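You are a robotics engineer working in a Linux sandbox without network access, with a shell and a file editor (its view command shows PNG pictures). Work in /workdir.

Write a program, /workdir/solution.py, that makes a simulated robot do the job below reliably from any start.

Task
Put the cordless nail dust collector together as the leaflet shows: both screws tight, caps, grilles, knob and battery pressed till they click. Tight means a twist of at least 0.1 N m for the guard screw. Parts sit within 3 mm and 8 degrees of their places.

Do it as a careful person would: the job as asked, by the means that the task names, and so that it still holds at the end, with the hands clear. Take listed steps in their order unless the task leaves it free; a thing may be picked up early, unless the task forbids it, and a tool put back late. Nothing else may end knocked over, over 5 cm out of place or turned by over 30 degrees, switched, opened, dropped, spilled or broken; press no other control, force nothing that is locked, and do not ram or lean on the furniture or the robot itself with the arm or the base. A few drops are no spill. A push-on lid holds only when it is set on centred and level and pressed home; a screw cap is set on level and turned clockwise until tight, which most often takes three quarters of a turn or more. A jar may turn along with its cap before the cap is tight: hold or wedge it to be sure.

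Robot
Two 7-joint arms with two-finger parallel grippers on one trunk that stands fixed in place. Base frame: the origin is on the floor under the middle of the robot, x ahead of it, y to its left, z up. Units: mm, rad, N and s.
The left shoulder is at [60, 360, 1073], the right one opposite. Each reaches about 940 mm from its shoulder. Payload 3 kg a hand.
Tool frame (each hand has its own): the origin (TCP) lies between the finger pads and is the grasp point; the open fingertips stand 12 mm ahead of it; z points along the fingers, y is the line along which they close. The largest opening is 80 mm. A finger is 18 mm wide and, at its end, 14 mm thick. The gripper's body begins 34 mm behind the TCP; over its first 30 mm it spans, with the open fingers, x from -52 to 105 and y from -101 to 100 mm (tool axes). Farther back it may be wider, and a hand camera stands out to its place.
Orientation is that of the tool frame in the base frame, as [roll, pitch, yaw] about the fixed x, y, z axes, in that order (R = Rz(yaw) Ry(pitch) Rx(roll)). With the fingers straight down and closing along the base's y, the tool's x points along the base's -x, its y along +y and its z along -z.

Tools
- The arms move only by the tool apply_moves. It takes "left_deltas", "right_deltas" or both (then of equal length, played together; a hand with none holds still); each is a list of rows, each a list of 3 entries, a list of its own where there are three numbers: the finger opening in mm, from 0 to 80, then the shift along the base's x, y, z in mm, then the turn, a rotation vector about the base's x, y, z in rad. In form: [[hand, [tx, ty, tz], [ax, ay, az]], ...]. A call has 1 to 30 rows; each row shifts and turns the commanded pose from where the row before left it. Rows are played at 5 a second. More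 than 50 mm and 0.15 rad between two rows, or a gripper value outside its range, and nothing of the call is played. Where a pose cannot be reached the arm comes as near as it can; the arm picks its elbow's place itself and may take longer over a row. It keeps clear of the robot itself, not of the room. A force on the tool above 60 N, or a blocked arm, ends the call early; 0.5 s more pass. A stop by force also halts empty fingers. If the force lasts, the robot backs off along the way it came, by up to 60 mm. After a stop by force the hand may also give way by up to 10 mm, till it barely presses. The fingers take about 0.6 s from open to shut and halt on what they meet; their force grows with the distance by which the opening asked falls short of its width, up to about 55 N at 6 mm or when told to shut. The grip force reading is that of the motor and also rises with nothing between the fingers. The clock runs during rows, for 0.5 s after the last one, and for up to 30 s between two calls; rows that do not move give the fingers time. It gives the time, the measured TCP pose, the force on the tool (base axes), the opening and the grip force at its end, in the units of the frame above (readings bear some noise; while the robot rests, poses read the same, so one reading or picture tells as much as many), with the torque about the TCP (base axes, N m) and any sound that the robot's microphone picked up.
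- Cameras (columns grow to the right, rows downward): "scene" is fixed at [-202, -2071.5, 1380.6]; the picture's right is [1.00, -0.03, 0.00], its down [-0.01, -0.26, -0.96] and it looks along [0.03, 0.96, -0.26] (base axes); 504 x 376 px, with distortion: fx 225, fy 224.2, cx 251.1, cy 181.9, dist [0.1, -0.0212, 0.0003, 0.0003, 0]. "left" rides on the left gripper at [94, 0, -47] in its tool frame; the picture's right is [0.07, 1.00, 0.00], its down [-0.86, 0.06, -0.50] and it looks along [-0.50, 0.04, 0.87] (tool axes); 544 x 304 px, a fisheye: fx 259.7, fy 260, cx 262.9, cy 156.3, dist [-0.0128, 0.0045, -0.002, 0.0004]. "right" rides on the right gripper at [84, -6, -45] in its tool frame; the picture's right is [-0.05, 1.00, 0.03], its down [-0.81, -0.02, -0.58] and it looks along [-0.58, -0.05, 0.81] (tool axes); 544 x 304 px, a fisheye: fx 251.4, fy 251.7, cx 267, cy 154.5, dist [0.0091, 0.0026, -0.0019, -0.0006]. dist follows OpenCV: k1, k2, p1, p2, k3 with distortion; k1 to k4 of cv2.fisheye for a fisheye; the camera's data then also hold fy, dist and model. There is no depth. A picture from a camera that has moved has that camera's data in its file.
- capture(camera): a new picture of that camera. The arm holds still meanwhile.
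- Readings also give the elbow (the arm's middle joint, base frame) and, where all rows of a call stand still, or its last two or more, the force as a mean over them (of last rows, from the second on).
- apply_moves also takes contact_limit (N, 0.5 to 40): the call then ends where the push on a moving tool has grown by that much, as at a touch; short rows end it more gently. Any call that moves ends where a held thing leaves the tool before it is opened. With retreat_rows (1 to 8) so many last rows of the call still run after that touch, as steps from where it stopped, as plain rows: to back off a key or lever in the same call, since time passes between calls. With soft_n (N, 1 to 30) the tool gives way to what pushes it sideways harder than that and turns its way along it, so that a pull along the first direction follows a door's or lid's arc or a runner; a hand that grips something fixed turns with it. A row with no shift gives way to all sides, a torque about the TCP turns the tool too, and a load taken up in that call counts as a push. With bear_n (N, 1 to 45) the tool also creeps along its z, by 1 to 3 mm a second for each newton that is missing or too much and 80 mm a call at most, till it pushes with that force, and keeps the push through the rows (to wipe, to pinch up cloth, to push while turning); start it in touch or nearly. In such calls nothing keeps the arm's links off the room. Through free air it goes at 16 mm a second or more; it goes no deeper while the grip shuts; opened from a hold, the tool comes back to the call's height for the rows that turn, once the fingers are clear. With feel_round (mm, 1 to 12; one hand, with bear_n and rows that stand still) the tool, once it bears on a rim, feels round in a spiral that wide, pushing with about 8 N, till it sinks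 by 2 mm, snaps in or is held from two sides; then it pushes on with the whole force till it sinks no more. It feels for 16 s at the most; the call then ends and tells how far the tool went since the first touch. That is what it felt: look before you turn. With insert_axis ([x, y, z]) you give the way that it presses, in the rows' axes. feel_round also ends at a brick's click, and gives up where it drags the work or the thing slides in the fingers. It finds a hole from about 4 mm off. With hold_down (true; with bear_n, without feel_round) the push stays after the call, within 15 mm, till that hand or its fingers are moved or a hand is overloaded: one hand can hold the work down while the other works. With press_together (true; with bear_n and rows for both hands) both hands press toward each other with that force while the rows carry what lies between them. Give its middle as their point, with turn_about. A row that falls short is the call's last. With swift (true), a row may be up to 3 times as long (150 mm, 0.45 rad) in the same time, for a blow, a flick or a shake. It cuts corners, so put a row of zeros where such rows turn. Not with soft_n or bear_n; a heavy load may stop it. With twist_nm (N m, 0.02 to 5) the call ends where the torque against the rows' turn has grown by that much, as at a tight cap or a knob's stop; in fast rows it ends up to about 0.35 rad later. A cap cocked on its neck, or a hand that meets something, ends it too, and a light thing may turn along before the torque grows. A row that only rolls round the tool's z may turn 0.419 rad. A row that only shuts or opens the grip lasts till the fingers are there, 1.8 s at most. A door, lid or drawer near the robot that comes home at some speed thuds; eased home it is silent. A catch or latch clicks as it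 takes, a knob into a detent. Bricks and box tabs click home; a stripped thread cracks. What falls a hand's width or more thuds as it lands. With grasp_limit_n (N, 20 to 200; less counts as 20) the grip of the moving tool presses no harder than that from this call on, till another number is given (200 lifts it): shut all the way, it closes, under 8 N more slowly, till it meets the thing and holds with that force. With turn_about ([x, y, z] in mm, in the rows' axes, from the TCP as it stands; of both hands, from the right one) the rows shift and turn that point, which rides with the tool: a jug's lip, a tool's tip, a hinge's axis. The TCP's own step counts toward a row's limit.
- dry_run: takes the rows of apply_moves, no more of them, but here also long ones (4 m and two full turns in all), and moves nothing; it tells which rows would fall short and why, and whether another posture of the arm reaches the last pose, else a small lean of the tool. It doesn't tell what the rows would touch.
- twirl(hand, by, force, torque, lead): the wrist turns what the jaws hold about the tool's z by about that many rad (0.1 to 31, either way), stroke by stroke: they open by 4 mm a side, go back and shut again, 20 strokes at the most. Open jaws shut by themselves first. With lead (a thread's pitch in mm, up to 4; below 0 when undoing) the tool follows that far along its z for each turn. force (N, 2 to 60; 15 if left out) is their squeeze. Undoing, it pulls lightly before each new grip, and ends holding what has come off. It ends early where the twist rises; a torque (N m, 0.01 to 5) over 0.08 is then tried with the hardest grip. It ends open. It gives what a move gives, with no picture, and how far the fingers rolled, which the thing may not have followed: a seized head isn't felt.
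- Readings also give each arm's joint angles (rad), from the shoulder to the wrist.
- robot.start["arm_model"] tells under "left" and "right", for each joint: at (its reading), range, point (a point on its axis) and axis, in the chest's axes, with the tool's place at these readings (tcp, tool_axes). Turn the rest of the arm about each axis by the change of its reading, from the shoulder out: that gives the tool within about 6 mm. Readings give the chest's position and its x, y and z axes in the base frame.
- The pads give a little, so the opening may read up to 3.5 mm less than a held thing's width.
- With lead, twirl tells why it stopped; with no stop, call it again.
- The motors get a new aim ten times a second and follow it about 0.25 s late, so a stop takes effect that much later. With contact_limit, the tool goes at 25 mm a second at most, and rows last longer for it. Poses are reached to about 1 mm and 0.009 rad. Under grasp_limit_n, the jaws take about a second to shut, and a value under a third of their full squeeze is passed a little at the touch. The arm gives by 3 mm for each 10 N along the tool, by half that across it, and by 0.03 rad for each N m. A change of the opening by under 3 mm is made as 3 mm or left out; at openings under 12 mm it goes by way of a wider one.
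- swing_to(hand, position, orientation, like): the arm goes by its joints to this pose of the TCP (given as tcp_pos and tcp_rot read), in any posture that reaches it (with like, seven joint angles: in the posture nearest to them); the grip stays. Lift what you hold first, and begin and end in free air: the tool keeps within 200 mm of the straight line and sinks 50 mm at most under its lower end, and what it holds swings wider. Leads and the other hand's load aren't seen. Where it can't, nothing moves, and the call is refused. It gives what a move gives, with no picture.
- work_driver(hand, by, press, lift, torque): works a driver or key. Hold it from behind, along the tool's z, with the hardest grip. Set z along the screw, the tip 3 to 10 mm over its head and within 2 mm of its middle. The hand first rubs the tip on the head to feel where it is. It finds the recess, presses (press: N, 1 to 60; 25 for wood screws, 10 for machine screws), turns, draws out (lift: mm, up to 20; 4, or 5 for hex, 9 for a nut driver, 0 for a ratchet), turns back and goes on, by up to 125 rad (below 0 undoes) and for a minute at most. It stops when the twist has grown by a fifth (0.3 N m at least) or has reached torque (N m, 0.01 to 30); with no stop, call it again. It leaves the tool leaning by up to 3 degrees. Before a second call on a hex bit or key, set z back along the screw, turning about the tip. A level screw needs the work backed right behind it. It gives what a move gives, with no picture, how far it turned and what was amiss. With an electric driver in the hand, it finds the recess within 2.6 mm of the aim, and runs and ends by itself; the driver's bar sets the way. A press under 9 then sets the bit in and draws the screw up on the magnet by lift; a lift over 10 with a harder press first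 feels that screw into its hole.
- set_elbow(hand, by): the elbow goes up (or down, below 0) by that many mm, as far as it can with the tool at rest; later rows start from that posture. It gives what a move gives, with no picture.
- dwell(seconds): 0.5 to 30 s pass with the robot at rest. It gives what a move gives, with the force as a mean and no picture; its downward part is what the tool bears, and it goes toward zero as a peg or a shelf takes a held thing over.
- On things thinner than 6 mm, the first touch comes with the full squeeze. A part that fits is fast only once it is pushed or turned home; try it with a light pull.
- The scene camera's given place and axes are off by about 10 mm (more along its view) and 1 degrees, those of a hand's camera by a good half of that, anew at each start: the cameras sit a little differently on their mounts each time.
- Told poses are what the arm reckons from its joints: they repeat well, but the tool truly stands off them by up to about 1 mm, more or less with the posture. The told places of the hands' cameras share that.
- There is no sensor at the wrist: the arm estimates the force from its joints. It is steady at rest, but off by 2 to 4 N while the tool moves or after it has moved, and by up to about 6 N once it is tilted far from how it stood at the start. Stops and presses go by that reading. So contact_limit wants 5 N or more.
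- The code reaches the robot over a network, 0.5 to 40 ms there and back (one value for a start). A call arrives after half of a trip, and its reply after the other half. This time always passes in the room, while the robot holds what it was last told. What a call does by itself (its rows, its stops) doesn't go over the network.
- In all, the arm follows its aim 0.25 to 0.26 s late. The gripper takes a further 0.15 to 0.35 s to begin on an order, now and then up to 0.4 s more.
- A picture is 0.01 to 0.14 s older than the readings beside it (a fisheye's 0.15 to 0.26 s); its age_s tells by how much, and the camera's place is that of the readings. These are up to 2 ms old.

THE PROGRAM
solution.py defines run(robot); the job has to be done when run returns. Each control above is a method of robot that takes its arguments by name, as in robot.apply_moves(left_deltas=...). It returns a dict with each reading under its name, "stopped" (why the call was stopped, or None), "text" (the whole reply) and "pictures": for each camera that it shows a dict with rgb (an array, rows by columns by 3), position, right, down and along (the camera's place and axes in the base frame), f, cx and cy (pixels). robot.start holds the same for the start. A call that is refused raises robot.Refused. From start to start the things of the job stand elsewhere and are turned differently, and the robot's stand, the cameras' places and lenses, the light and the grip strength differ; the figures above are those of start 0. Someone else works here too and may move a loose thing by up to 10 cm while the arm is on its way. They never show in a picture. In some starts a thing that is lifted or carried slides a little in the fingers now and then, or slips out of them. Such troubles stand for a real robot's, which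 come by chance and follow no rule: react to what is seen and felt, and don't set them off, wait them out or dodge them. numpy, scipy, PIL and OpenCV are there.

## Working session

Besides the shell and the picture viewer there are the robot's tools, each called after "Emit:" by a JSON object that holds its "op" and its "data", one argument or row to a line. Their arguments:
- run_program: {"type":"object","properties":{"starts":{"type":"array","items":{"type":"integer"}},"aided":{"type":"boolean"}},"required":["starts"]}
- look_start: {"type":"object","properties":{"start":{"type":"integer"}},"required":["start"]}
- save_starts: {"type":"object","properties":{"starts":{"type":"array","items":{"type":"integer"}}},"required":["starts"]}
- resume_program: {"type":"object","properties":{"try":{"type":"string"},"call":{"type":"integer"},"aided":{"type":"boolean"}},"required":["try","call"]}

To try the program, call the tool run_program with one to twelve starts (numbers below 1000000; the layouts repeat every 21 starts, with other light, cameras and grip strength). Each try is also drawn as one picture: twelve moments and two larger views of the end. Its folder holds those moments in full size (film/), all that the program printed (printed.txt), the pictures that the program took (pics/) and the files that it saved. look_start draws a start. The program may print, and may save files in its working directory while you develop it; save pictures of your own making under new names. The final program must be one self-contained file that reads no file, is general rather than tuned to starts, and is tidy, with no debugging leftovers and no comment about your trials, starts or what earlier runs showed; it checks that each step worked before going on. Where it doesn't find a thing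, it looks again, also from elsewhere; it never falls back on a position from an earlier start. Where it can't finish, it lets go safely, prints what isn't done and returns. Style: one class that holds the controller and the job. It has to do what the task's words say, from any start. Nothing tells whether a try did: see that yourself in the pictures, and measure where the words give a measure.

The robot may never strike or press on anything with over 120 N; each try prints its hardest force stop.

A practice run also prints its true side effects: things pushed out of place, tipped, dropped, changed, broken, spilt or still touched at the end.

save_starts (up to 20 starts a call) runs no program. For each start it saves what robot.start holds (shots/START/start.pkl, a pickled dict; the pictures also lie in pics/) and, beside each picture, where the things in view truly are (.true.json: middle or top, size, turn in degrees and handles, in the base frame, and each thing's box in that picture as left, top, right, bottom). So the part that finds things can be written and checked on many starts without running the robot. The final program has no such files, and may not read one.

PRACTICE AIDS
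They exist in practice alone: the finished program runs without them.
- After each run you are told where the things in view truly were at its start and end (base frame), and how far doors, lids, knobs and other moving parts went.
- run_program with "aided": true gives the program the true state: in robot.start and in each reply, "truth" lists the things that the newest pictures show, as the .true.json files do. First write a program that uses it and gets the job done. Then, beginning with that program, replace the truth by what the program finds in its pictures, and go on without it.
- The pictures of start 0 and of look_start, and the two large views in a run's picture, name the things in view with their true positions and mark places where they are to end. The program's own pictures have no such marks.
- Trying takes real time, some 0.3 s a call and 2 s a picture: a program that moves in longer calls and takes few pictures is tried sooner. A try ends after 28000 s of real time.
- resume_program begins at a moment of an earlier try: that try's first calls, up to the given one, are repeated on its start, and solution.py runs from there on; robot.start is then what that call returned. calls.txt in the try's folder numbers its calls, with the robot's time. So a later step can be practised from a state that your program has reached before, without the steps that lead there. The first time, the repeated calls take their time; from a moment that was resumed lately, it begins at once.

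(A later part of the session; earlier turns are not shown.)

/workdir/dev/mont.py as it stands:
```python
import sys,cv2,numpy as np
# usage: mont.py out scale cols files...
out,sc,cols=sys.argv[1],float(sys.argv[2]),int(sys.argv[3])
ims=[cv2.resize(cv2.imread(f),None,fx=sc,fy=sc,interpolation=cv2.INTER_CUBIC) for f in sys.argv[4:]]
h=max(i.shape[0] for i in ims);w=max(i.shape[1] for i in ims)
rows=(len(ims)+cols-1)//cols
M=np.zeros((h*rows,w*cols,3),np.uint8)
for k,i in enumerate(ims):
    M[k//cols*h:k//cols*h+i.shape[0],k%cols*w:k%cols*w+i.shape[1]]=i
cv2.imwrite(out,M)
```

View /workdir/v/a.png

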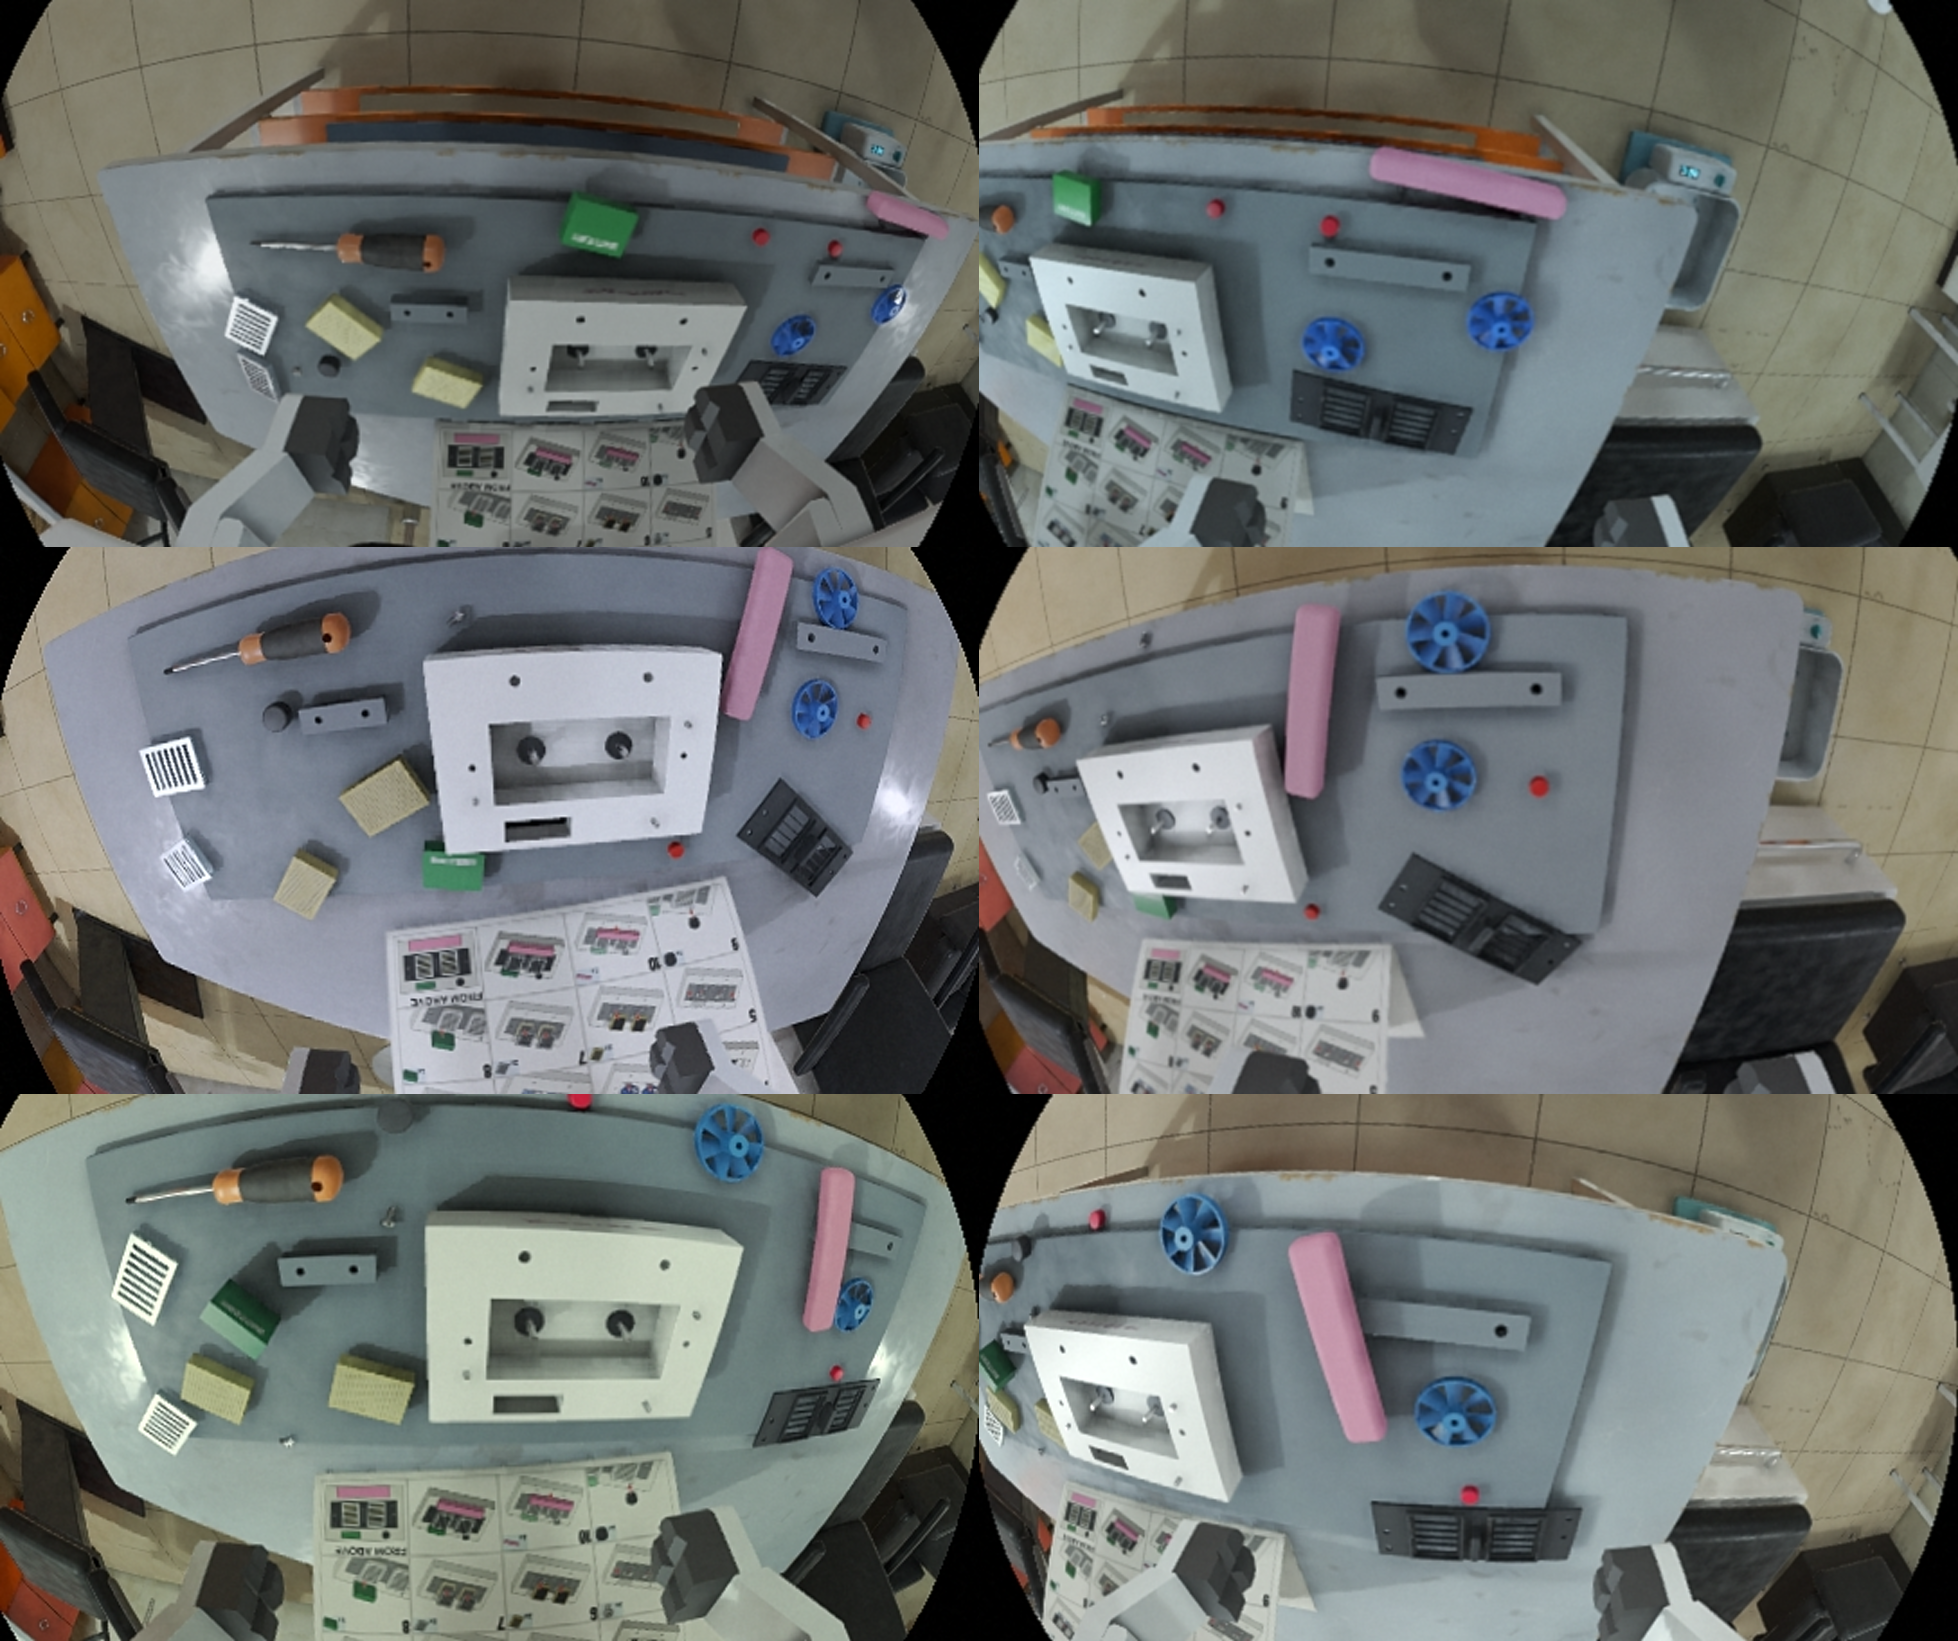

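```bash
cd /workdir; cat > dev/lst2.py <<'E'
import json,sys,pickle,numpy as np
from collections import defaultdict
R=defaultdict(list)
for s in range(21):
    T={}
    for c in ['left','right','scene']:
        for t in json.load(open(f'shots/{s}/pics/000_{c}.true.json'))['things']:
            T[(t['name'],tuple(t['centre']))]=t
    H=[t for t in T.values() if 'housing' in t['name']][0]
    for k in sorted(T):
        t=T[k]
        c=t['centre']
        R[t['name']].append('%d:(%d,%d,%d|%d%s)'%(s,c[0],c[1],c[2]-(H['foot_top_z'][0] if t is not H else 0),t['yaw'],('t%d'%t['tilt'] if t['tilt'] else '')))
        R['size '+t['name']].append(str([int(x) for x in t['size']]))
for k,v in R.items():
    if 'board' in k: continue
    print(k,' '.join(v) if not k.startswith('size') else set(v))
E
python3 dev/lst2.py
```

```text
battery pack 0:(573,-247,10|74t90) 1:(841,-163,10|-99t90) 2:(709,-409,23|40) 3:(588,-261,10|166t90) 4:(726,-435,10|-102t90) 5:(772,-341,10|138t90) 6:(786,-565,10|164t90) 7:(584,-210,10|-180t90) 8:(784,-357,10|-84t90) 9:(586,-262,10|177t90) 10:(691,-383,10|0t90) 11:(610,-151,10|100t90) 12:(714,-394,10|-14t90) 13:(872,-108,10|101t90) 14:(612,-65,10|63t90) 15:(817,-297,23|104) 16:(791,-390,10|-80t90) 17:(700,-436,10|53t90) 18:(721,-377,10|-76t90) 19:(843,-193,10|78t90) 20:(736,-344,10|-78t90)
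size battery pack {'[60, 20, 46]'}
cross screwdriver 0:(589,-491,15|-94) 2:(598,-403,15|-96) 3:(611,-434,16|-90) 5:(651,-381,16|-85) 6:(587,-417,16|-91) 7:(602,-369,15|-90) 8:(616,-359,15|-89) 9:(597,-449,16|-91) 10:(633,-382,15|-88) 11:(601,-382,15|-96) 12:(625,-405,15|-90) 13:(604,-412,15|-93) 14:(674,-370,15|-86) 15:(678,-328,16|-85) 16:(611,-305,16|-92) 17:(590,-423,15|-96) 18:(579,-336,16|-94) 19:(578,-351,15|-96) 20:(642,-349,15|-87)
size cross screwdriver {'[204, 34, 31]'}
dust collector housing 0:(730,-210,757|-94) 1:(717,-41,765|-89) 2:(747,-127,759|-96) 3:(731,-144,764|-90) 4:(733,-132,766|-92) 5:(745,-82,767|-85) 6:(714,-130,767|-91) 7:(723,-80,756|-90) 8:(729,-67,759|-89) 9:(719,-161,758|-91) 10:(744,-89,762|-88) 11:(749,-105,768|-96) 12:(744,-114,758|-90) 13:(740,-129,761|-93) 14:(771,-71,759|-86) 15:(770,-28,749|-85) 16:(743,-20,763|-92) 17:(740,-147,756|-96) 18:(720,-55,754|-94) 19:(725,-74,754|-96) 20:(746,-53,764|-87)
size dust collector housing {'[250, 176, 53]'}
fan guard 0:(845,91,12|-101) 1:(860,271,12|-123) 2:(912,234,12|89) 3:(829,135,12|89) 4:(859,193,12|-69) 5:(858,258,12|-177) 6:(797,142,12|85) 7:(829,283,12|128) 8:(826,236,12|95) 9:(807,122,12|-90) 10:(864,234,12|-2) 11:(918,192,12|143) 12:(897,218,12|104) 13:(837,154,12|84) 14:(856,222,12|94) 15:(825,268,12|-79) 16:(855,283,12|97) 17:(867,241,12|106) 18:(839,240,12|74) 19:(901,279,12|-62) 20:(846,268,12|-95)
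size fan guard {'[212, 86, 24]'}
fan wheel 0:(699,218,9|81) 0:(740,46,9|20) 1:(556,253,9|111) 1:(683,238,9|-47) 2:(593,6,9|-178) 2:(752,214,9|-79) 3:(708,255,9|-27) 3:(731,170,9|7) 4:(577,27,9|-9) 4:(659,290,9|146) 5:(678,312,9|-41) 5:(721,169,9|-64) 6:(561,3,9|-66) 6:(717,307,9|20) 7:(688,317,9|-173) 7:(707,224,9|7) 8:(682,198,9|34) 8:(723,353,9|-59) 9:(691,91,9|136) 9:(703,270,9|74) 10:(567,305,9|55) 10:(589,34,9|-23) 11:(628,31,9|160) 11:(733,252,9|-33) 12:(713,149,9|-138) 12:(730,268,9|-149) 13:(721,66,9|98) 13:(738,253,9|-129) 14:(713,308,9|117) 14:(724,213,9|133) 15:(663,389,9|34) 15:(702,248,9|-161) 16:(731,404,9|-52) 16:(736,267,9|-62) 17:(754,279,9|116) 17:(826,51,9|-95) 18:(564,14,9|104) 18:(715,333,9|141) 19:(568,1,9|82) 19:(757,328,9|-139) 20:(672,190,9|52) 20:(722,360,9|143)
size fan wheel {'[66, 66, 18]'}
filter cartridge 0:(693,-510,10|131) 0:(785,-404,10|-28) 1:(757,-220,10|-153) 1:(855,-329,10|-129) 2:(790,-474,9|145) 2:(805,-314,9|156) 3:(670,-454,10|-174) 3:(816,-457,10|-66) 4:(821,-425,10|81) 4:(841,-332,10|27) 5:(851,-279,10|-143) 5:(884,-379,10|-143) 6:(787,-422,10|-79) 6:(808,-310,10|-176) 7:(812,-385,10|-34) 7:(838,-253,10|-109) 8:(780,-247,10|6) 8:(910,-347,6|8t18) 9:(733,-447,10|-17) 9:(859,-461,10|149) 10:(689,-484,9|-94) 10:(838,-265,9|-94) 11:(765,-408,9|130) 11:(840,-296,9|-98) 12:(807,-326,10|-155) 12:(884,-413,10|-175) 13:(749,-376,10|-72) 13:(857,-438,10|30) 14:(863,-275,9|-179) 14:(901,-369,9|-69) 15:(795,-214,10|26) 15:(915,-323,10|177) 16:(604,-126,10|20) 16:(843,-203,10|-68) 17:(780,-482,10|-135) 17:(784,-362,10|165) 18:(787,-325,10|88) 18:(792,-238,10|113) 19:(801,-279,10|-87) 19:(831,-411,10|-50) 20:(847,-347,10|42) 20:(861,-244,10|-84)
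size filter cartridge {'[50, 70, 20]'}
filter grille 0:(694,-634,5|-125) 0:(790,-662,4|-99t20) 1:(700,-453,6|2) 1:(824,-488,4|-156t13) 2:(662,-511,5|46) 2:(835,-567,5|40) 3:(808,-337,6|-125) 3:(888,-542,6|-93) 4:(647,-557,6|18) 4:(839,-522,6|163) 5:(775,-459,6|-37) 5:(902,-491,6|89) 6:(698,-564,6|49) 6:(817,-501,6|-96) 7:(692,-457,5|-8) 7:(813,-481,5|-85) 8:(730,-501,5|-170) 8:(873,-478,5|-146) 9:(714,-605,5|126t14) 9:(820,-599,6|34) 10:(581,-184,5|-81) 10:(871,-483,5|105) 11:(705,-499,5|155) 11:(795,-503,5|-99) 12:(746,-474,5|-83) 12:(832,-544,5|120) 13:(694,-523,5|-109) 13:(799,-550,5|109) 14:(785,-251,5|-174) 14:(881,-464,5|-152) 15:(805,-474,4|155t13) 15:(928,-434,6|-60) 16:(855,-322,6|-160) 16:(888,-436,3|150t15) 17:(656,-562,5|-111) 17:(755,-581,5|-62) 18:(647,-455,6|10) 18:(810,-431,6|-13) 19:(652,-461,5|117) 19:(804,-515,5|-60) 20:(727,-453,6|162) 20:(832,-479,6|142)
size filter grille {'[56, 76, 11]'}
guard screw 0:(776,-599,4|-29t74) 1:(525,-63,-8|-62t74) 1:(602,-141,5|-53t74) 2:(648,-272,4|-160t74) 2:(870,-424,4|-136t74) 3:(584,-81,5|-7t74) 4:(674,-416,5|-62t74) 4:(676,-453,5|-76t74) 6:(743,-513,4|-2t74) 7:(588,-90,4|50t74) 8:(672,-345,4|-158t74) 8:(702,-377,4|-43t74) 9:(683,-453,4|-56t74) 10:(599,-121,4|-99t74) 11:(599,-45,4|128t74) 11:(764,-312,4|156t74) 12:(597,-236,4|-169t74) 12:(697,-582,-8|106t74) 13:(818,-478,4|67t74) 13:(871,-541,4|41t74) 14:(630,-182,4|-1t74) 14:(665,-228,4|-130t74) 16:(774,-300,5|82t74) 17:(583,-251,4|133t74) 17:(701,-494,4|130t74) 19:(736,-412,4|-32t74) 20:(553,-34,-8|-156t74)
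size guard screw {'[11, 11, 15]'}
hub cap 0:(590,-63,5|50) 0:(604,52,5|11) 1:(692,327,5|121) 1:(846,79,5|-95) 2:(564,-121,-7|-45) 2:(847,227,5|-51) 3:(582,73,5|-62) 3:(635,-303,5|-128) 4:(575,-86,5|-113) 4:(728,240,5|120) 5:(550,219,5|-138) 5:(781,90,5|175) 6:(577,-184,5|-154) 7:(599,-27,5|-106) 7:(702,88,5|120) 8:(660,274,5|22) 8:(791,86,5|-168) 9:(592,37,5|137) 9:(646,43,5|74) 10:(617,124,5|72) 10:(767,87,5|-16) 11:(748,46,5|-79) 11:(809,65,5|40) 12:(587,199,5|-120) 12:(594,-22,5|-176) 13:(610,155,5|-151) 13:(635,1,5|153) 14:(598,121,5|67) 14:(762,368,5|-87) 15:(661,127,5|137) 15:(880,124,5|-89) 16:(552,160,-7|-180t180) 16:(610,126,5|-157) 17:(592,-146,5|-131) 17:(595,-55,5|-76) 18:(584,313,5|154) 18:(593,-107,5|128) 19:(565,-91,5|-5) 19:(698,219,5|20) 20:(537,244,-7|78t180) 20:(560,42,-7|-137)
size hub cap {'[17, 17, 10]'}
speed knob 0:(760,-548,8|26) 1:(668,-312,8|-41) 2:(570,-257,8|-154) 3:(583,-50,8|-144) 4:(882,-39,8|137) 5:(614,-189,8|161) 6:(720,-316,8|159) 7:(641,-392,8|106) 9:(596,-138,8|-24) 10:(740,-288,8|114) 11:(590,-241,8|142) 12:(594,-103,8|-89) 13:(587,-148,8|-9) 14:(727,-338,8|-173) 15:(744,-327,8|144) 16:(674,-327,8|-32) 17:(641,-391,8|117) 18:(650,-343,8|99) 19:(699,-309,8|151) 20:(876,-121,8|-24)
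size speed knob {'[26, 26, 16]'}
wrist rest 0:(561,174,5|-99t90) 1:(607,134,17|-14) 2:(683,131,18|-172t2) 3:(623,182,19|125) 4:(583,198,17|80) 5:(609,205,19|128) 6:(563,181,17|94) 7:(549,248,11|101t37) 8:(611,241,18|91) 9:(569,173,16|71t33) 10:(691,294,17|52t1) 11:(617,195,15|75t33) 12:(632,195,18|90) 13:(649,179,18|-25) 14:(637,229,18|94) 15:(593,45,17|97) 16:(625,377,15|-91t21) 17:(689,117,18|-145t2) 18:(632,262,19|86) 19:(583,152,11|105t20) 20:(609,49,17|86)
size wrist rest {'[170, 34, 33]'}
```

Emit:
{"op": "look_start", "data": {
  "start": 2
}}

```text
time_s: 0.0
left_tcp_pos: [616.6, 217.7, 996.8]
left_tcp_rot: [3.14, 0.0, -3.14]
left_ft_force: [0.0, 0.0, 0.0]
left_moment: [0.0, 0.0, 0.0]
left_width: 79.9
left_grip_force: 0.1
left_joint angles: [0.164, 0.161, 0.091, 2.065, -0.021, 0.916, 0.267]
left_elbow: [187.9, 331.2, 1371.7]
right_tcp_pos: [625.6, -223.2, 1049.7]
right_tcp_rot: [3.142, 0.0, 3.141]
right_ft_force: [0.0, 0.0, 0.0]
right_moment: [0.0, 0.0, 0.0]
right_width: 79.9
right_grip_force: 0.1
right_joint angles: [0.161, 0.12, 0.08, 1.972, -0.01, 1.049, 0.244]
right_elbow: [177.0, -334.1, 1377.0]
chest position: [-0.0, 0.2, 1072.9]
chest axes: [[1.0, 0.0004, 0.0], [-0.0004, 1.0, 0.0], [0.0, 0.0, 1.0]]
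pictures: runs/003_start2/pics/000_scene.png, runs/003_start2/pics/000_right.png, runs/003_start2/pics/000_left.png
```

```bash
cd /workdir; python3 dev/mont.py v/a.png 2.5 1 runs/003_start2/pics/000_right.png; ls -R runs | head -20
```

```text
runs:
003_start2

runs/003_start2:
pics

runs/003_start2/pics:
000_left.json
000_left.png
000_right.json
000_right.png
000_scene.json
000_scene.png
```

View /workdir/v/a.png

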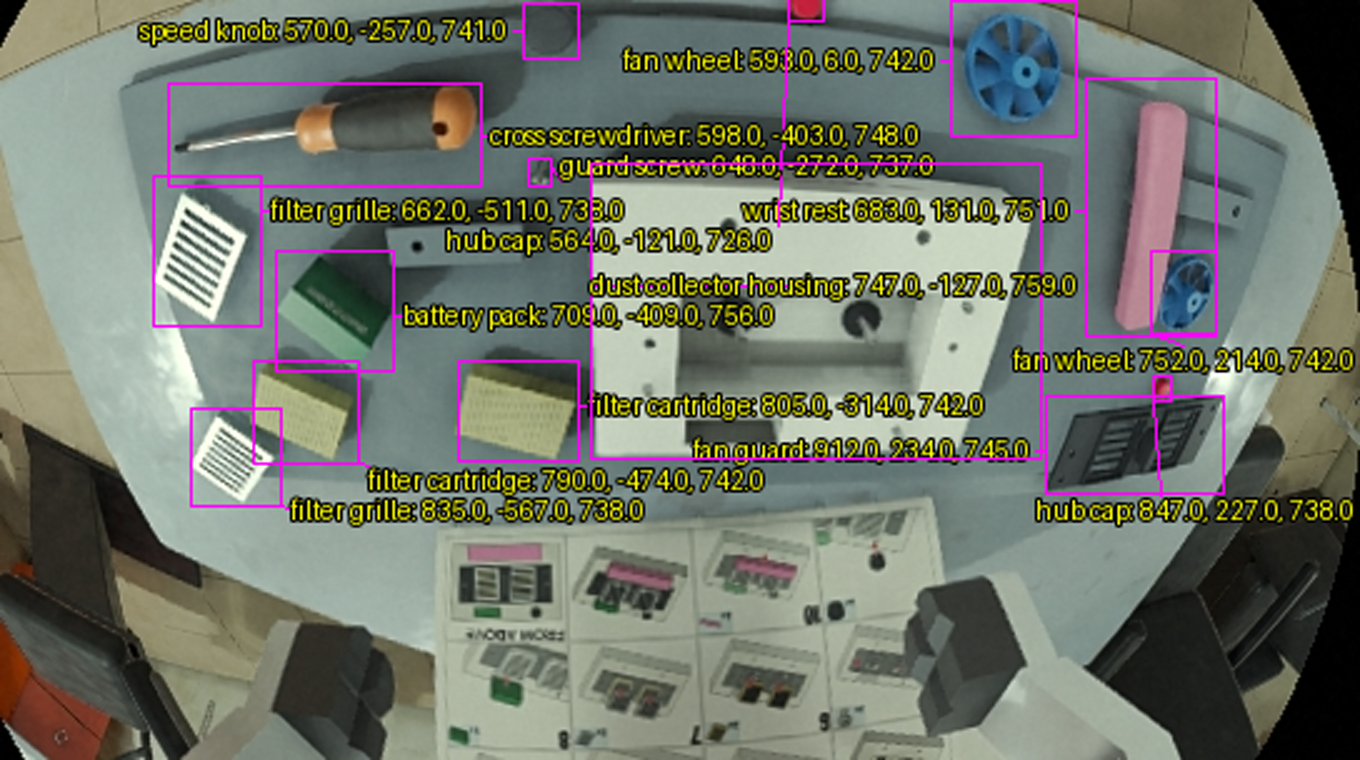

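```bash
cd /workdir; cat > dev/base.py <<'E'
import numpy as np, cv2, time, pickle
from scipy.spatial.transform import Rotation as Rot
DOWN=np.diag([-1.,1.,-1.])
def rz(a): return Rot.from_rotvec([0,0,a]).as_matrix()
def ry(a): return Rot.from_rotvec([0,a,0]).as_matrix()
def rx(a): return Rot.from_rotvec([a,0,0]).as_matrix()
D=np.radians
class B:
    def __init__(s,robot):
        s.r=robot; s.last=robot.start; s.cmd={}; s.w={}
        for h in('left','right'):
            s.sync(h); s.w[h]=80.
        s.n=0
    def pose(s,h):
        return np.array(s.last[h+'_tcp_pos'],float),Rot.from_euler('xyz',s.last[h+'_tcp_rot']).as_matrix()
    def sync(s,h): s.cmd[h]=s.pose(h)
    def rows(s,h,p,R=None,w=None,step=45,astep=.14):
        p0,R0=s.cmd[h]
        p=p0 if p is None else np.array(p,float); R=R0 if R is None else R
        rv=Rot.from_matrix(R@R0.T).as_rotvec()
        n=int(max(1,np.ceil(np.linalg.norm(p-p0)/step),np.ceil(np.linalg.norm(rv)/astep)))
        if w is not None: s.w[h]=w
        s.cmd[h]=(p,R)
        return [[float(s.w[h]),((p-p0)/n).tolist(),(rv/n).tolist()] for _ in range(n)]
    def go(s,h,p,R=None,w=None,step=45,astep=.14,still=0,**kw):
        rows=s.rows(h,p,R,w,step,astep)+[[float(s.w[h]),[0,0,0],[0,0,0]]]*still
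        for i in range(0,len(rows),30):
            s.last=s.r.apply_moves(**{h+'_deltas':rows[i:i+30]},**kw)
            if s.last['stopped']:
                print('STOP',s.last['stopped']); s.sync(h); break
        return s.last
    def pic(s,h,name=None):
        o=s.r.capture(camera=h)
        p=o['pictures'][h]
        p=dict(p); p['tcp']=s.pose(h); p['truth']=o.get('truth'); p['hand']=h
        pickle.dump(p,open((name or 'p%02d'%s.n)+'.pkl','wb')); s.n+=1
        return o
E
cat dev/base.py > solution.py; cat >> solution.py <<'E'
def run(robot):
    import os
    print(os.getcwd(), os.listdir('.'))
    b=B(robot)
    print([k for k in dir(robot) if not k.startswith('_')])
    T=robot.start['truth']
    print(type(T), str(T)[:400])
    things=T['things'] if isinstance(T,dict) else T
    H=[t for t in things if 'housing' in t['name']][0]
    c=np.array(H['centre'])
    t=time.time()
    o=b.go('right',[c[0]+20,c[1],980],ry(-D(30))@DOWN)
    print(time.time()-t,o['text'],o.keys(),o['pictures'].keys())
    t=time.time()
    o=b.pic('right')
    print(time.time()-t,o['text'],o.keys())
    o=b.go('right',[c[0]+150,c[1],930],ry(-D(30))@DOWN)
    print(o['text'])
    b.pic('right')
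    o=b.go('right',[c[0],c[1],900],DOWN)
    b.pic('right')
    o=b.go('right',[c[0]+60,c[1],900],ry(D(30))@DOWN)
    print(o['text'])
    b.pic('right')
E
```

```text
(no output)
```

Emit:
{"op": "run_program", "data": {
  "starts": [2],
  "aided": true
}}

```text
start 2: the program ran to its end; ended at 6 s after 8 calls; force stops 0; side effects: none; picture: runs/004_start2/film.png
truly, at the start (base frame, mm): fan guard middle [912.0, 234.0, 745.0], turned 89.0 degrees; fan wheel middle [752.0, 214.0, 742.0], turned -79.0 degrees; filter cartridge middle [805.0, -314.0, 742.0], turned 156.0 degrees; fan wheel middle [593.0, 6.0, 742.0], turned -178.0 degrees; filter cartridge middle [790.0, -474.0, 742.0], turned 145.0 degrees; wrist rest middle [683.0, 131.0, 751.0], turned -172.0 degrees; hub cap middle [564.0, -121.0, 726.0], turned -45.0 degrees; guard screw middle [870.0, -424.0, 737.0], turned -136.0 degrees; filter grille middle [835.0, -567.0, 738.0], turned 40.0 degrees; hub cap middle [847.0, 227.0, 738.0], turned -51.0 degrees; guard screw middle [648.0, -272.0, 737.0], turned -160.0 degrees; filter grille middle [662.0, -511.0, 738.0], turned 46.0 degrees; speed knob middle [570.0, -257.0, 741.0], turned -154.0 degrees; battery pack middle [709.0, -409.0, 756.0], turned 40.0 degrees; dust collector housing middle [747.0, -127.0, 759.0], turned -96.0 degrees; cross screwdriver middle [598.0, -403.0, 748.0], turned -96.0 degrees
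truly, at the end (base frame, mm): fan guard middle [912.0, 234.0, 745.0], turned 89.0 degrees; fan wheel middle [752.0, 214.0, 742.0], turned -79.0 degrees; filter cartridge middle [805.0, -314.0, 742.0], turned 156.0 degrees; fan wheel middle [593.0, 6.0, 742.0], turned -178.0 degrees; filter cartridge middle [790.0, -474.0, 742.0], turned 145.0 degrees; wrist rest middle [683.0, 131.0, 751.0], turned -172.0 degrees; hub cap middle [564.0, -121.0, 726.0], turned -45.0 degrees; guard screw middle [870.0, -424.0, 737.0], turned -136.0 degrees; filter grille middle [835.0, -567.0, 738.0], turned 40.0 degrees; hub cap middle [847.0, 227.0, 738.0], turned -51.0 degrees; guard screw middle [648.0, -272.0, 737.0], turned -160.0 degrees; filter grille middle [662.0, -511.0, 738.0], turned 46.0 degrees; speed knob middle [570.0, -257.0, 741.0], turned -154.0 degrees; battery pack middle [709.0, -409.0, 756.0], turned 40.0 degrees; dust collector housing middle [747.0, -127.0, 759.0], turned -96.0 degrees; dust collector board middle [742.0, -126.0, 735.0], turned -96.0 degrees
 [0.03, -0.13, -0.09]
right_width: 79.9
right_grip_force: 0.0
right_joint angles: [0.353, 0.506, -0.037, 1.766, -0.377, 0.4, 0.641]
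right_elbow: [273.1, -285.0, 1308.9]
right joints allow a turn about the tool's z of: [2.269, -4.712]
chest position: [0.1, 0.3, 1072.9]
chest axes: [[1.0, 0.0001, -0.0001], [-0.0001, 1.0, -0.0001], [0.0001, 0.0001, 1.0]] dict_keys(['stopped', 'text', 'time_s', 'left_tcp_pos', 'left_tcp_rot', 'left_ft_force', 'left_moment', 'left_width', 'left_grip_force', 'left_joint angles', 'left_elbow', 'right_tcp_pos', 'right_tcp_rot', 'right_ft_force', 'right_moment', 'right_width', 'right_grip_force', 'right_joint angles', 'right_elbow', "right joints allow a turn about the tool's z of", 'chest position', 'chest axes', 'truth', 'pictures']) dict_keys([])
1.1603529453277588 taken dict_keys(['stopped', 'text', 'taken', 'truth', 'pictures'])
time_s: 3.1
left_tcp_pos: [616.5, 217.5, 996.8]
left_tcp_rot: [3.14, 0.002, -3.14]
left_ft_force: [0.4, -0.2, 0.4]
left_moment: [-0.02, 0.03, 0.0]
left_width: 79.9
left_grip_force: 0.1
left_joint angles: [0.164, 0.159, 0.091, 2.066, -0.021, 0.916, 0.267]
left_elbow: [187.9, 331.2, 1371.7]
right_tcp_pos: [896.9, -127.6, 930.7]
right_tcp_rot: [-3.14, 0.52, 3.138]
right_ft_force: [2.3, -1.3, -0.1]
right_moment: [0.09, 0.25, -0.21]
right_width: 79.9
right_grip_force: 0.0
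right_joint angles: [0.272, 1.021, 0.021, 1.009, -0.272, 0.627, 0.464]
right_elbow: [361.1, -274.0, 1167.8]
right joints allow a turn about the tool's z of: [1.92, -4.363]
chest position: [0.2, 0.2, 1072.9]
chest axes: [[1.0, 0.0, -0.0001], [0.0, 1.0, 0.0], [0.0001, 0.0, 1.0]]
time_s: 6.0
left_tcp_pos: [616.5, 217.6, 996.8]
left_tcp_rot: [3.14, 0.0, -3.14]
left_ft_force: [-0.4, 0.5, -0.5]
left_moment: [-0.07, -0.02, -0.18]
left_width: 79.9
left_grip_force: 0.0
left_joint angles: [0.162, 0.159, 0.091, 2.066, -0.021, 0.916, 0.267]
left_elbow: [187.9, 331.2, 1371.7]
right_tcp_pos: [775.4, -127.6, 900.2]
right_tcp_rot: [-3.14, -0.26, 3.141]
right_ft_force: [0.9, -1.6, -0.6]
right_moment: [0.3, 0.08, -0.13]
right_width: 79.9
right_grip_force: 0.0
right_joint angles: [0.255, 1.267, 0.147, 0.436, -0.061, 1.691, 0.318]
right_elbow: [372.1, -265.7, 1090.1]
right hand out of reach, approached as far as the arm can: row 3 (row 3: the arm is stretched; short by 17.0 mm and 0.14 rad)
right joints allow a turn about the tool's z of: [1.745, -4.014]
chest position: [0.1, 0.2, 1072.9]
chest axes: [[1.0, 0.0, -0.0001], [0.0, 1.0, 0.0], [0.0001, 0.0, 1.0]]
```

```bash
cd /workdir; ls . runs/004_start2 runs/004_start2/*/; cat runs/004_start2/calls.txt; head -c 1200 runs/004_start2/printed.txt; python3 - <<'E'
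import cv2,glob,numpy as np
fs=sorted(glob.glob('runs/004_start2/pics/*right.png'))[1:]
ims=[cv2.resize(cv2.imread(f)[::-1,::-1],None,fx=1.8,fy=1.8,interpolation=cv2.INTER_CUBIC) for f in fs]
cv2.imwrite('v/a.png',np.vstack([np.hstack(ims[:2]),np.hstack(ims[2:4])]))
E
```

```text
.:
dev
pics
runs
shots
solution.py
start0
v

runs/004_start2:
calls.txt
film
film.png
p00.pkl
p01.pkl
p02.pkl
p03.pkl
pics
printed.txt
solution.py

runs/004_start2/film/:
00_0s.png
01_0s.png
02_0s.png
03_6s.png
04_6s.png
05_6s.png
06_6s.png
07_6s.png
08_6s.png
09_6s.png
10_6s.png
11_6s.png

runs/004_start2/pics/:
000_left.json
000_left.png
000_right.json
000_right.png
000_scene.json
000_scene.png
002_right.json
002_right.png
004_right.json
004_right.png
006_right.json
006_right.png
009_right.json
009_right.png
1 1.7 s apply_moves
2 1.7 s capture
3 3.1 s apply_moves
4 3.1 s capture
5 4.5 s apply_moves
6 4.5 s capture
7 6.0 s apply_moves
8 6.0 s capture
/workdir/runs/004_start2 ['.link', 'solution.py', 'printed.txt', 'pics']
['Refused', 'start']
<class 'list'> [{'name': 'fan guard', 'centre': [912.0, 234.0, 745.0], 'size': [212.0, 86.0, 24.0], 'yaw': 89.0, 'tilt': 0, 'foot_top_z': [733.0, 757.0]}, {'name': 'fan wheel', 'centre': [752.0, 214.0, 742.0], 'size': [66.0, 66.0, 18.0], 'yaw': -79.0, 'tilt': 0, 'foot_top_z': [733.0, 751.0]}, {'name': 'filter cartridge', 'centre': [805.0, -314.0, 742.0], 'size': [50.0, 70.0, 20.0], 'yaw': 156.0, 'tilt': 0, 'foot
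1.3059566020965576 time_s: 1.7
left_tcp_pos: [616.7, 218.1, 996.7]
left_tcp_rot: [3.14, 0.0, -3.14]
left_ft_force: [0.4, 0.1, -0.3]
left_moment: [-0.15, 0.08, 0.01]
left_width: 79.9
left_grip_force: 0.1
left_joint angles: [0.162, 0.159, 0.091, 2.066, -0.021, 0.916, 0.267]
left_elbow: [187.9, 331.2, 1371.7]
right_tcp_pos: [766.9, -127.4, 980.2]
right_tcp_rot: [-3.14, 0.52, 3.14]
right_ft_force: [0.7, -1.4, -0.6]
right_moment: [0.03, -0.13, -0.09]
right_width: 79.9
right_grip_force: 0.0
right_joint angles: [0.353, 0.506, -0.037, 1.766, -0.377, 0.4, 0.641]
right_elbow: [273.1, -285.0, 1308.9]
right joints allow a turn about the tool's z of: [2.269, -4.712]
chest position: [0.1, 0.3, 1
```

View /workdir/v/a.png

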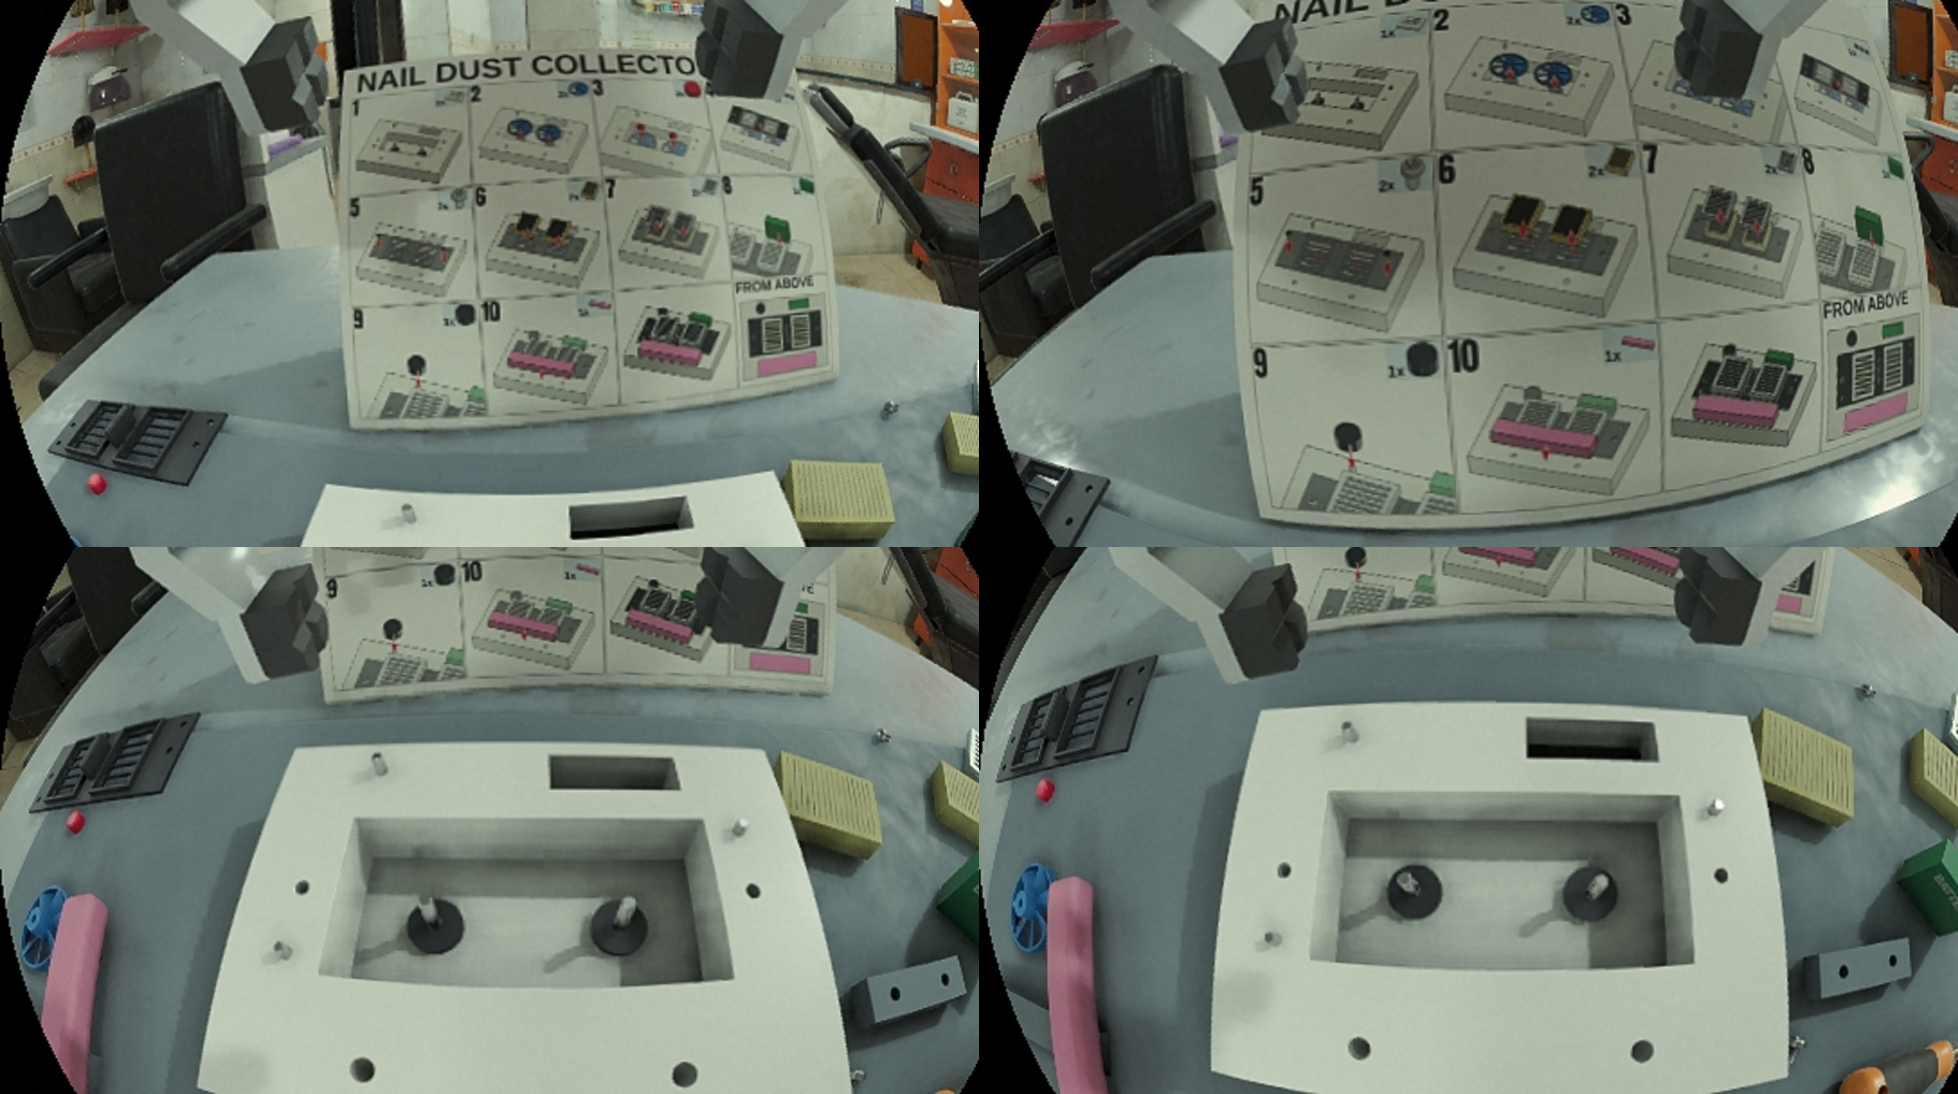

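Emit:
{"op": "save_starts", "data": {
  "starts": [21,23,37,41,44,1000,500002,999999]
}}

```text
shots/21: start.pkl, pics/000_scene.true.json, pics/000_right.true.json, pics/000_left.true.json
shots/23: start.pkl, pics/000_scene.true.json, pics/000_right.true.json, pics/000_left.true.json
shots/37: start.pkl, pics/000_scene.true.json, pics/000_right.true.json, pics/000_left.true.json
shots/41: start.pkl, pics/000_scene.true.json, pics/000_right.true.json, pics/000_left.true.json
shots/44: start.pkl, pics/000_scene.true.json, pics/000_right.true.json, pics/000_left.true.json
shots/1000: start.pkl, pics/000_scene.true.json, pics/000_right.true.json, pics/000_left.true.json
shots/500002: start.pkl, pics/000_scene.true.json, pics/000_right.true.json, pics/000_left.true.json
shots/999999: start.pkl, pics/000_scene.true.json, pics/000_right.true.json, pics/000_left.true.json
```

```bash
cd /workdir; cat > dev/cmp.py <<'E'
import json,sys,pickle,numpy as np
def load(s):
    T={}
    for c in ['left','right','scene']:
        for t in json.load(open(f'shots/{s}/pics/000_{c}.true.json'))['things']:
            T[(t['name'],tuple(t['centre']),t['yaw'],t['tilt'],tuple(t['size']))]=t
    return set(T)
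for s in [21, 23, 37, 41, 44, 1000, 500002, 999999]:
    a,b=load(s),load(s%21)
    print(s,s%21,len(a&b),sorted(a-b)[:3],sorted(b-a)[:3])
from scipy.spatial.transform import Rotation as Rot
for s in list(range(8))+[21,23,44]:
    d=pickle.load(open(f'shots/{s}/start.pkl','rb'))
    o=[]
    for h in ['left','right']:
        p=d['pictures'][h];R=Rot.from_euler('xyz',d[h+'_tcp_rot']).as_matrix()
        o+=[np.round(R.T@(p['position']-d[h+'_tcp_pos'])),np.round(R.T@p['along'],2),p['f']]
    print(s,*o,d['left_tcp_pos'])
E
python3 dev/cmp.py
```

```text
21 0 14 [('wrist rest', (559.0, 174.0, 736.0), -93.0, 90, (170.0, 34.0, 33.0))] [('guard screw', (776.0, -599.0, 735.0), -29.0, 74, (11.0, 11.0, 15.0)), ('wrist rest', (561.0, 174.0, 736.0), -99.0, 90, (170.0, 34.0, 33.0))]
23 2 9 [('fan guard', (912.0, 233.0, 745.0), 89.0, 0, (212.0, 86.0, 24.0)), ('fan wheel', (752.0, 213.0, 742.0), -79.0, 0, (66.0, 66.0, 18.0)), ('filter cartridge', (804.0, -314.0, 742.0), 156.0, 0, (50.0, 70.0, 20.0))] [('fan guard', (912.0, 234.0, 745.0), 89.0, 0, (212.0, 86.0, 24.0)), ('fan wheel', (752.0, 214.0, 742.0), -79.0, 0, (66.0, 66.0, 18.0)), ('filter cartridge', (805.0, -314.0, 742.0), 156.0, 0, (50.0, 70.0, 20.0))]
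37 16 13 [('guard screw', (774.0, -301.0, 741.0), 82.0, 74, (11.0, 11.0, 15.0)), ('hub cap', (552.0, 154.0, 729.0), 112.0, 180, (17.0, 17.0, 10.0)), ('wrist rest', (624.0, 377.0, 751.0), -91.0, 21, (170.0, 34.0, 33.0))] [('guard screw', (774.0, -300.0, 741.0), 82.0, 74, (11.0, 11.0, 15.0)), ('hub cap', (552.0, 160.0, 729.0), -180.0, 180, (17.0, 17.0, 10.0)), ('wrist rest', (625.0, 377.0, 751.0), -91.0, 21, (170.0, 34.0, 33.0))]
41 20 14 [('guard screw', (560.0, -35.0, 729.0), -146.0, 74, (11.0, 11.0, 15.0)), ('hub cap', (527.0, 236.0, 730.0), 84.0, 180, (17.0, 17.0, 10.0))] [('guard screw', (553.0, -34.0, 729.0), -156.0, 74, (11.0, 11.0, 15.0)), ('hub cap', (537.0, 244.0, 730.0), 78.0, 180, (17.0, 17.0, 10.0))]
44 2 15 [('dust collector board', (742.0, -126.0, 735.0), -96.0, 0, (880.0, 330.0, 28.0))] [('guard screw', (870.0, -424.0, 737.0), -136.0, 74, (11.0, 11.0, 15.0))]
1000 13 14 [('dust collector board', (735.0, -129.0, 737.0), -93.0, 0, (880.0, 330.0, 28.0))] [('guard screw', (818.0, -478.0, 739.0), 67.0, 74, (11.0, 11.0, 15.0)), ('guard screw', (871.0, -541.0, 739.0), 41.0, 74, (11.0, 11.0, 15.0))]
500002 13 13 [('filter cartridge', (750.0, -376.0, 745.0), -72.0, 0, (50.0, 70.0, 20.0)), ('guard screw', (871.0, -543.0, 739.0), -40.0, 74, (11.0, 11.0, 15.0)), ('speed knob', (587.0, -147.0, 743.0), -9.0, 0, (26.0, 26.0, 16.0))] [('filter cartridge', (749.0, -376.0, 745.0), -72.0, 0, (50.0, 70.0, 20.0)), ('guard screw', (871.0, -541.0, 739.0), 41.0, 74, (11.0, 11.0, 15.0)), ('speed knob', (587.0, -148.0, 743.0), -9.0, 0, (26.0, 26.0, 16.0))]
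999999 0 10 [('dust collector housing', (730.0, -211.0, 757.0), -94.0, 0, (250.0, 176.0, 53.0)), ('fan guard', (845.0, 90.0, 743.0), -101.0, 0, (212.0, 86.0, 24.0)), ('filter cartridge', (692.0, -511.0, 741.0), 131.0, 0, (50.0, 70.0, 20.0))] [('dust collector housing', (730.0, -210.0, 757.0), -94.0, 0, (250.0, 176.0, 53.0)), ('fan guard', (845.0, 91.0, 743.0), -101.0, 0, (212.0, 86.0, 24.0)), ('filter cartridge', (693.0, -510.0, 741.0), 131.0, 0, (50.0, 70.0, 20.0))]
0 [ 93.  -1. -47.] [-0.5   0.04  0.87] 259.7 [ 84.  -7. -44.] [-0.58 -0.05  0.81] 251.4 [532.3, 152.1, 1074.1]
1 [ 84.  -3. -42.] [-0.5  -0.05  0.87] 265.3 [ 93.  -3. -46.] [-0.5   0.    0.87] 256.4 [591.3, 308.8, 1094.8]
2 [ 83.   3. -41.] [-0.51 -0.03  0.86] 254.1 [ 85.   4. -41.] [-0.58 -0.03  0.81] 266.2 [616.6, 217.7, 996.8]
3 [ 89.   6. -43.] [-0.62  0.05  0.78] 254.8 [ 92.  -2. -45.] [-0.56 -0.05  0.82] 267.8 [611.2, 203.1, 1062.8]
4 [ 85.   1. -41.] [-0.61  0.    0.8 ] 271.9 [ 87.   5. -44.] [-0.58  0.01  0.81] 270.3 [558.0, 203.3, 1100.9]
5 [ 93.  -1. -47.] [-0.55 -0.05  0.83] 264.6 [ 89.  -4. -43.] [-0.63  0.05  0.77] 262.6 [586.0, 379.3, 1084.4]
6 [ 91.   2. -43.] [-0.63  0.05  0.78] 258.4 [ 91.  -4. -47.] [-0.49  0.06  0.87] 269.9 [545.3, 155.8, 1036.6]
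7 [ 87.   4. -44.] [-0.59 -0.06  0.81] 249.1 [ 94.  -2. -44.] [-0.51  0.05  0.86] 273.4 [589.1, 245.0, 989.5]
21 [ 92.  -1. -43.] [-0.53 -0.06  0.85] 249.9 [ 85.  -2. -41.] [-0.6  -0.01  0.8 ] 257.3 [566.7, 137.3, 1078.0]
23 [ 91.   0. -43.] [-0.52  0.06  0.85] 255.8 [ 86.  -3. -43.] [-0.56  0.05  0.83] 271.1 [573.1, 285.3, 1039.2]
44 [ 89.   0. -47.] [-0.58 -0.06  0.81] 266.2 [ 83.  -6. -43.] [-0.63 -0.03  0.78] 258.7 [492.2, 167.5, 1051.0]
```

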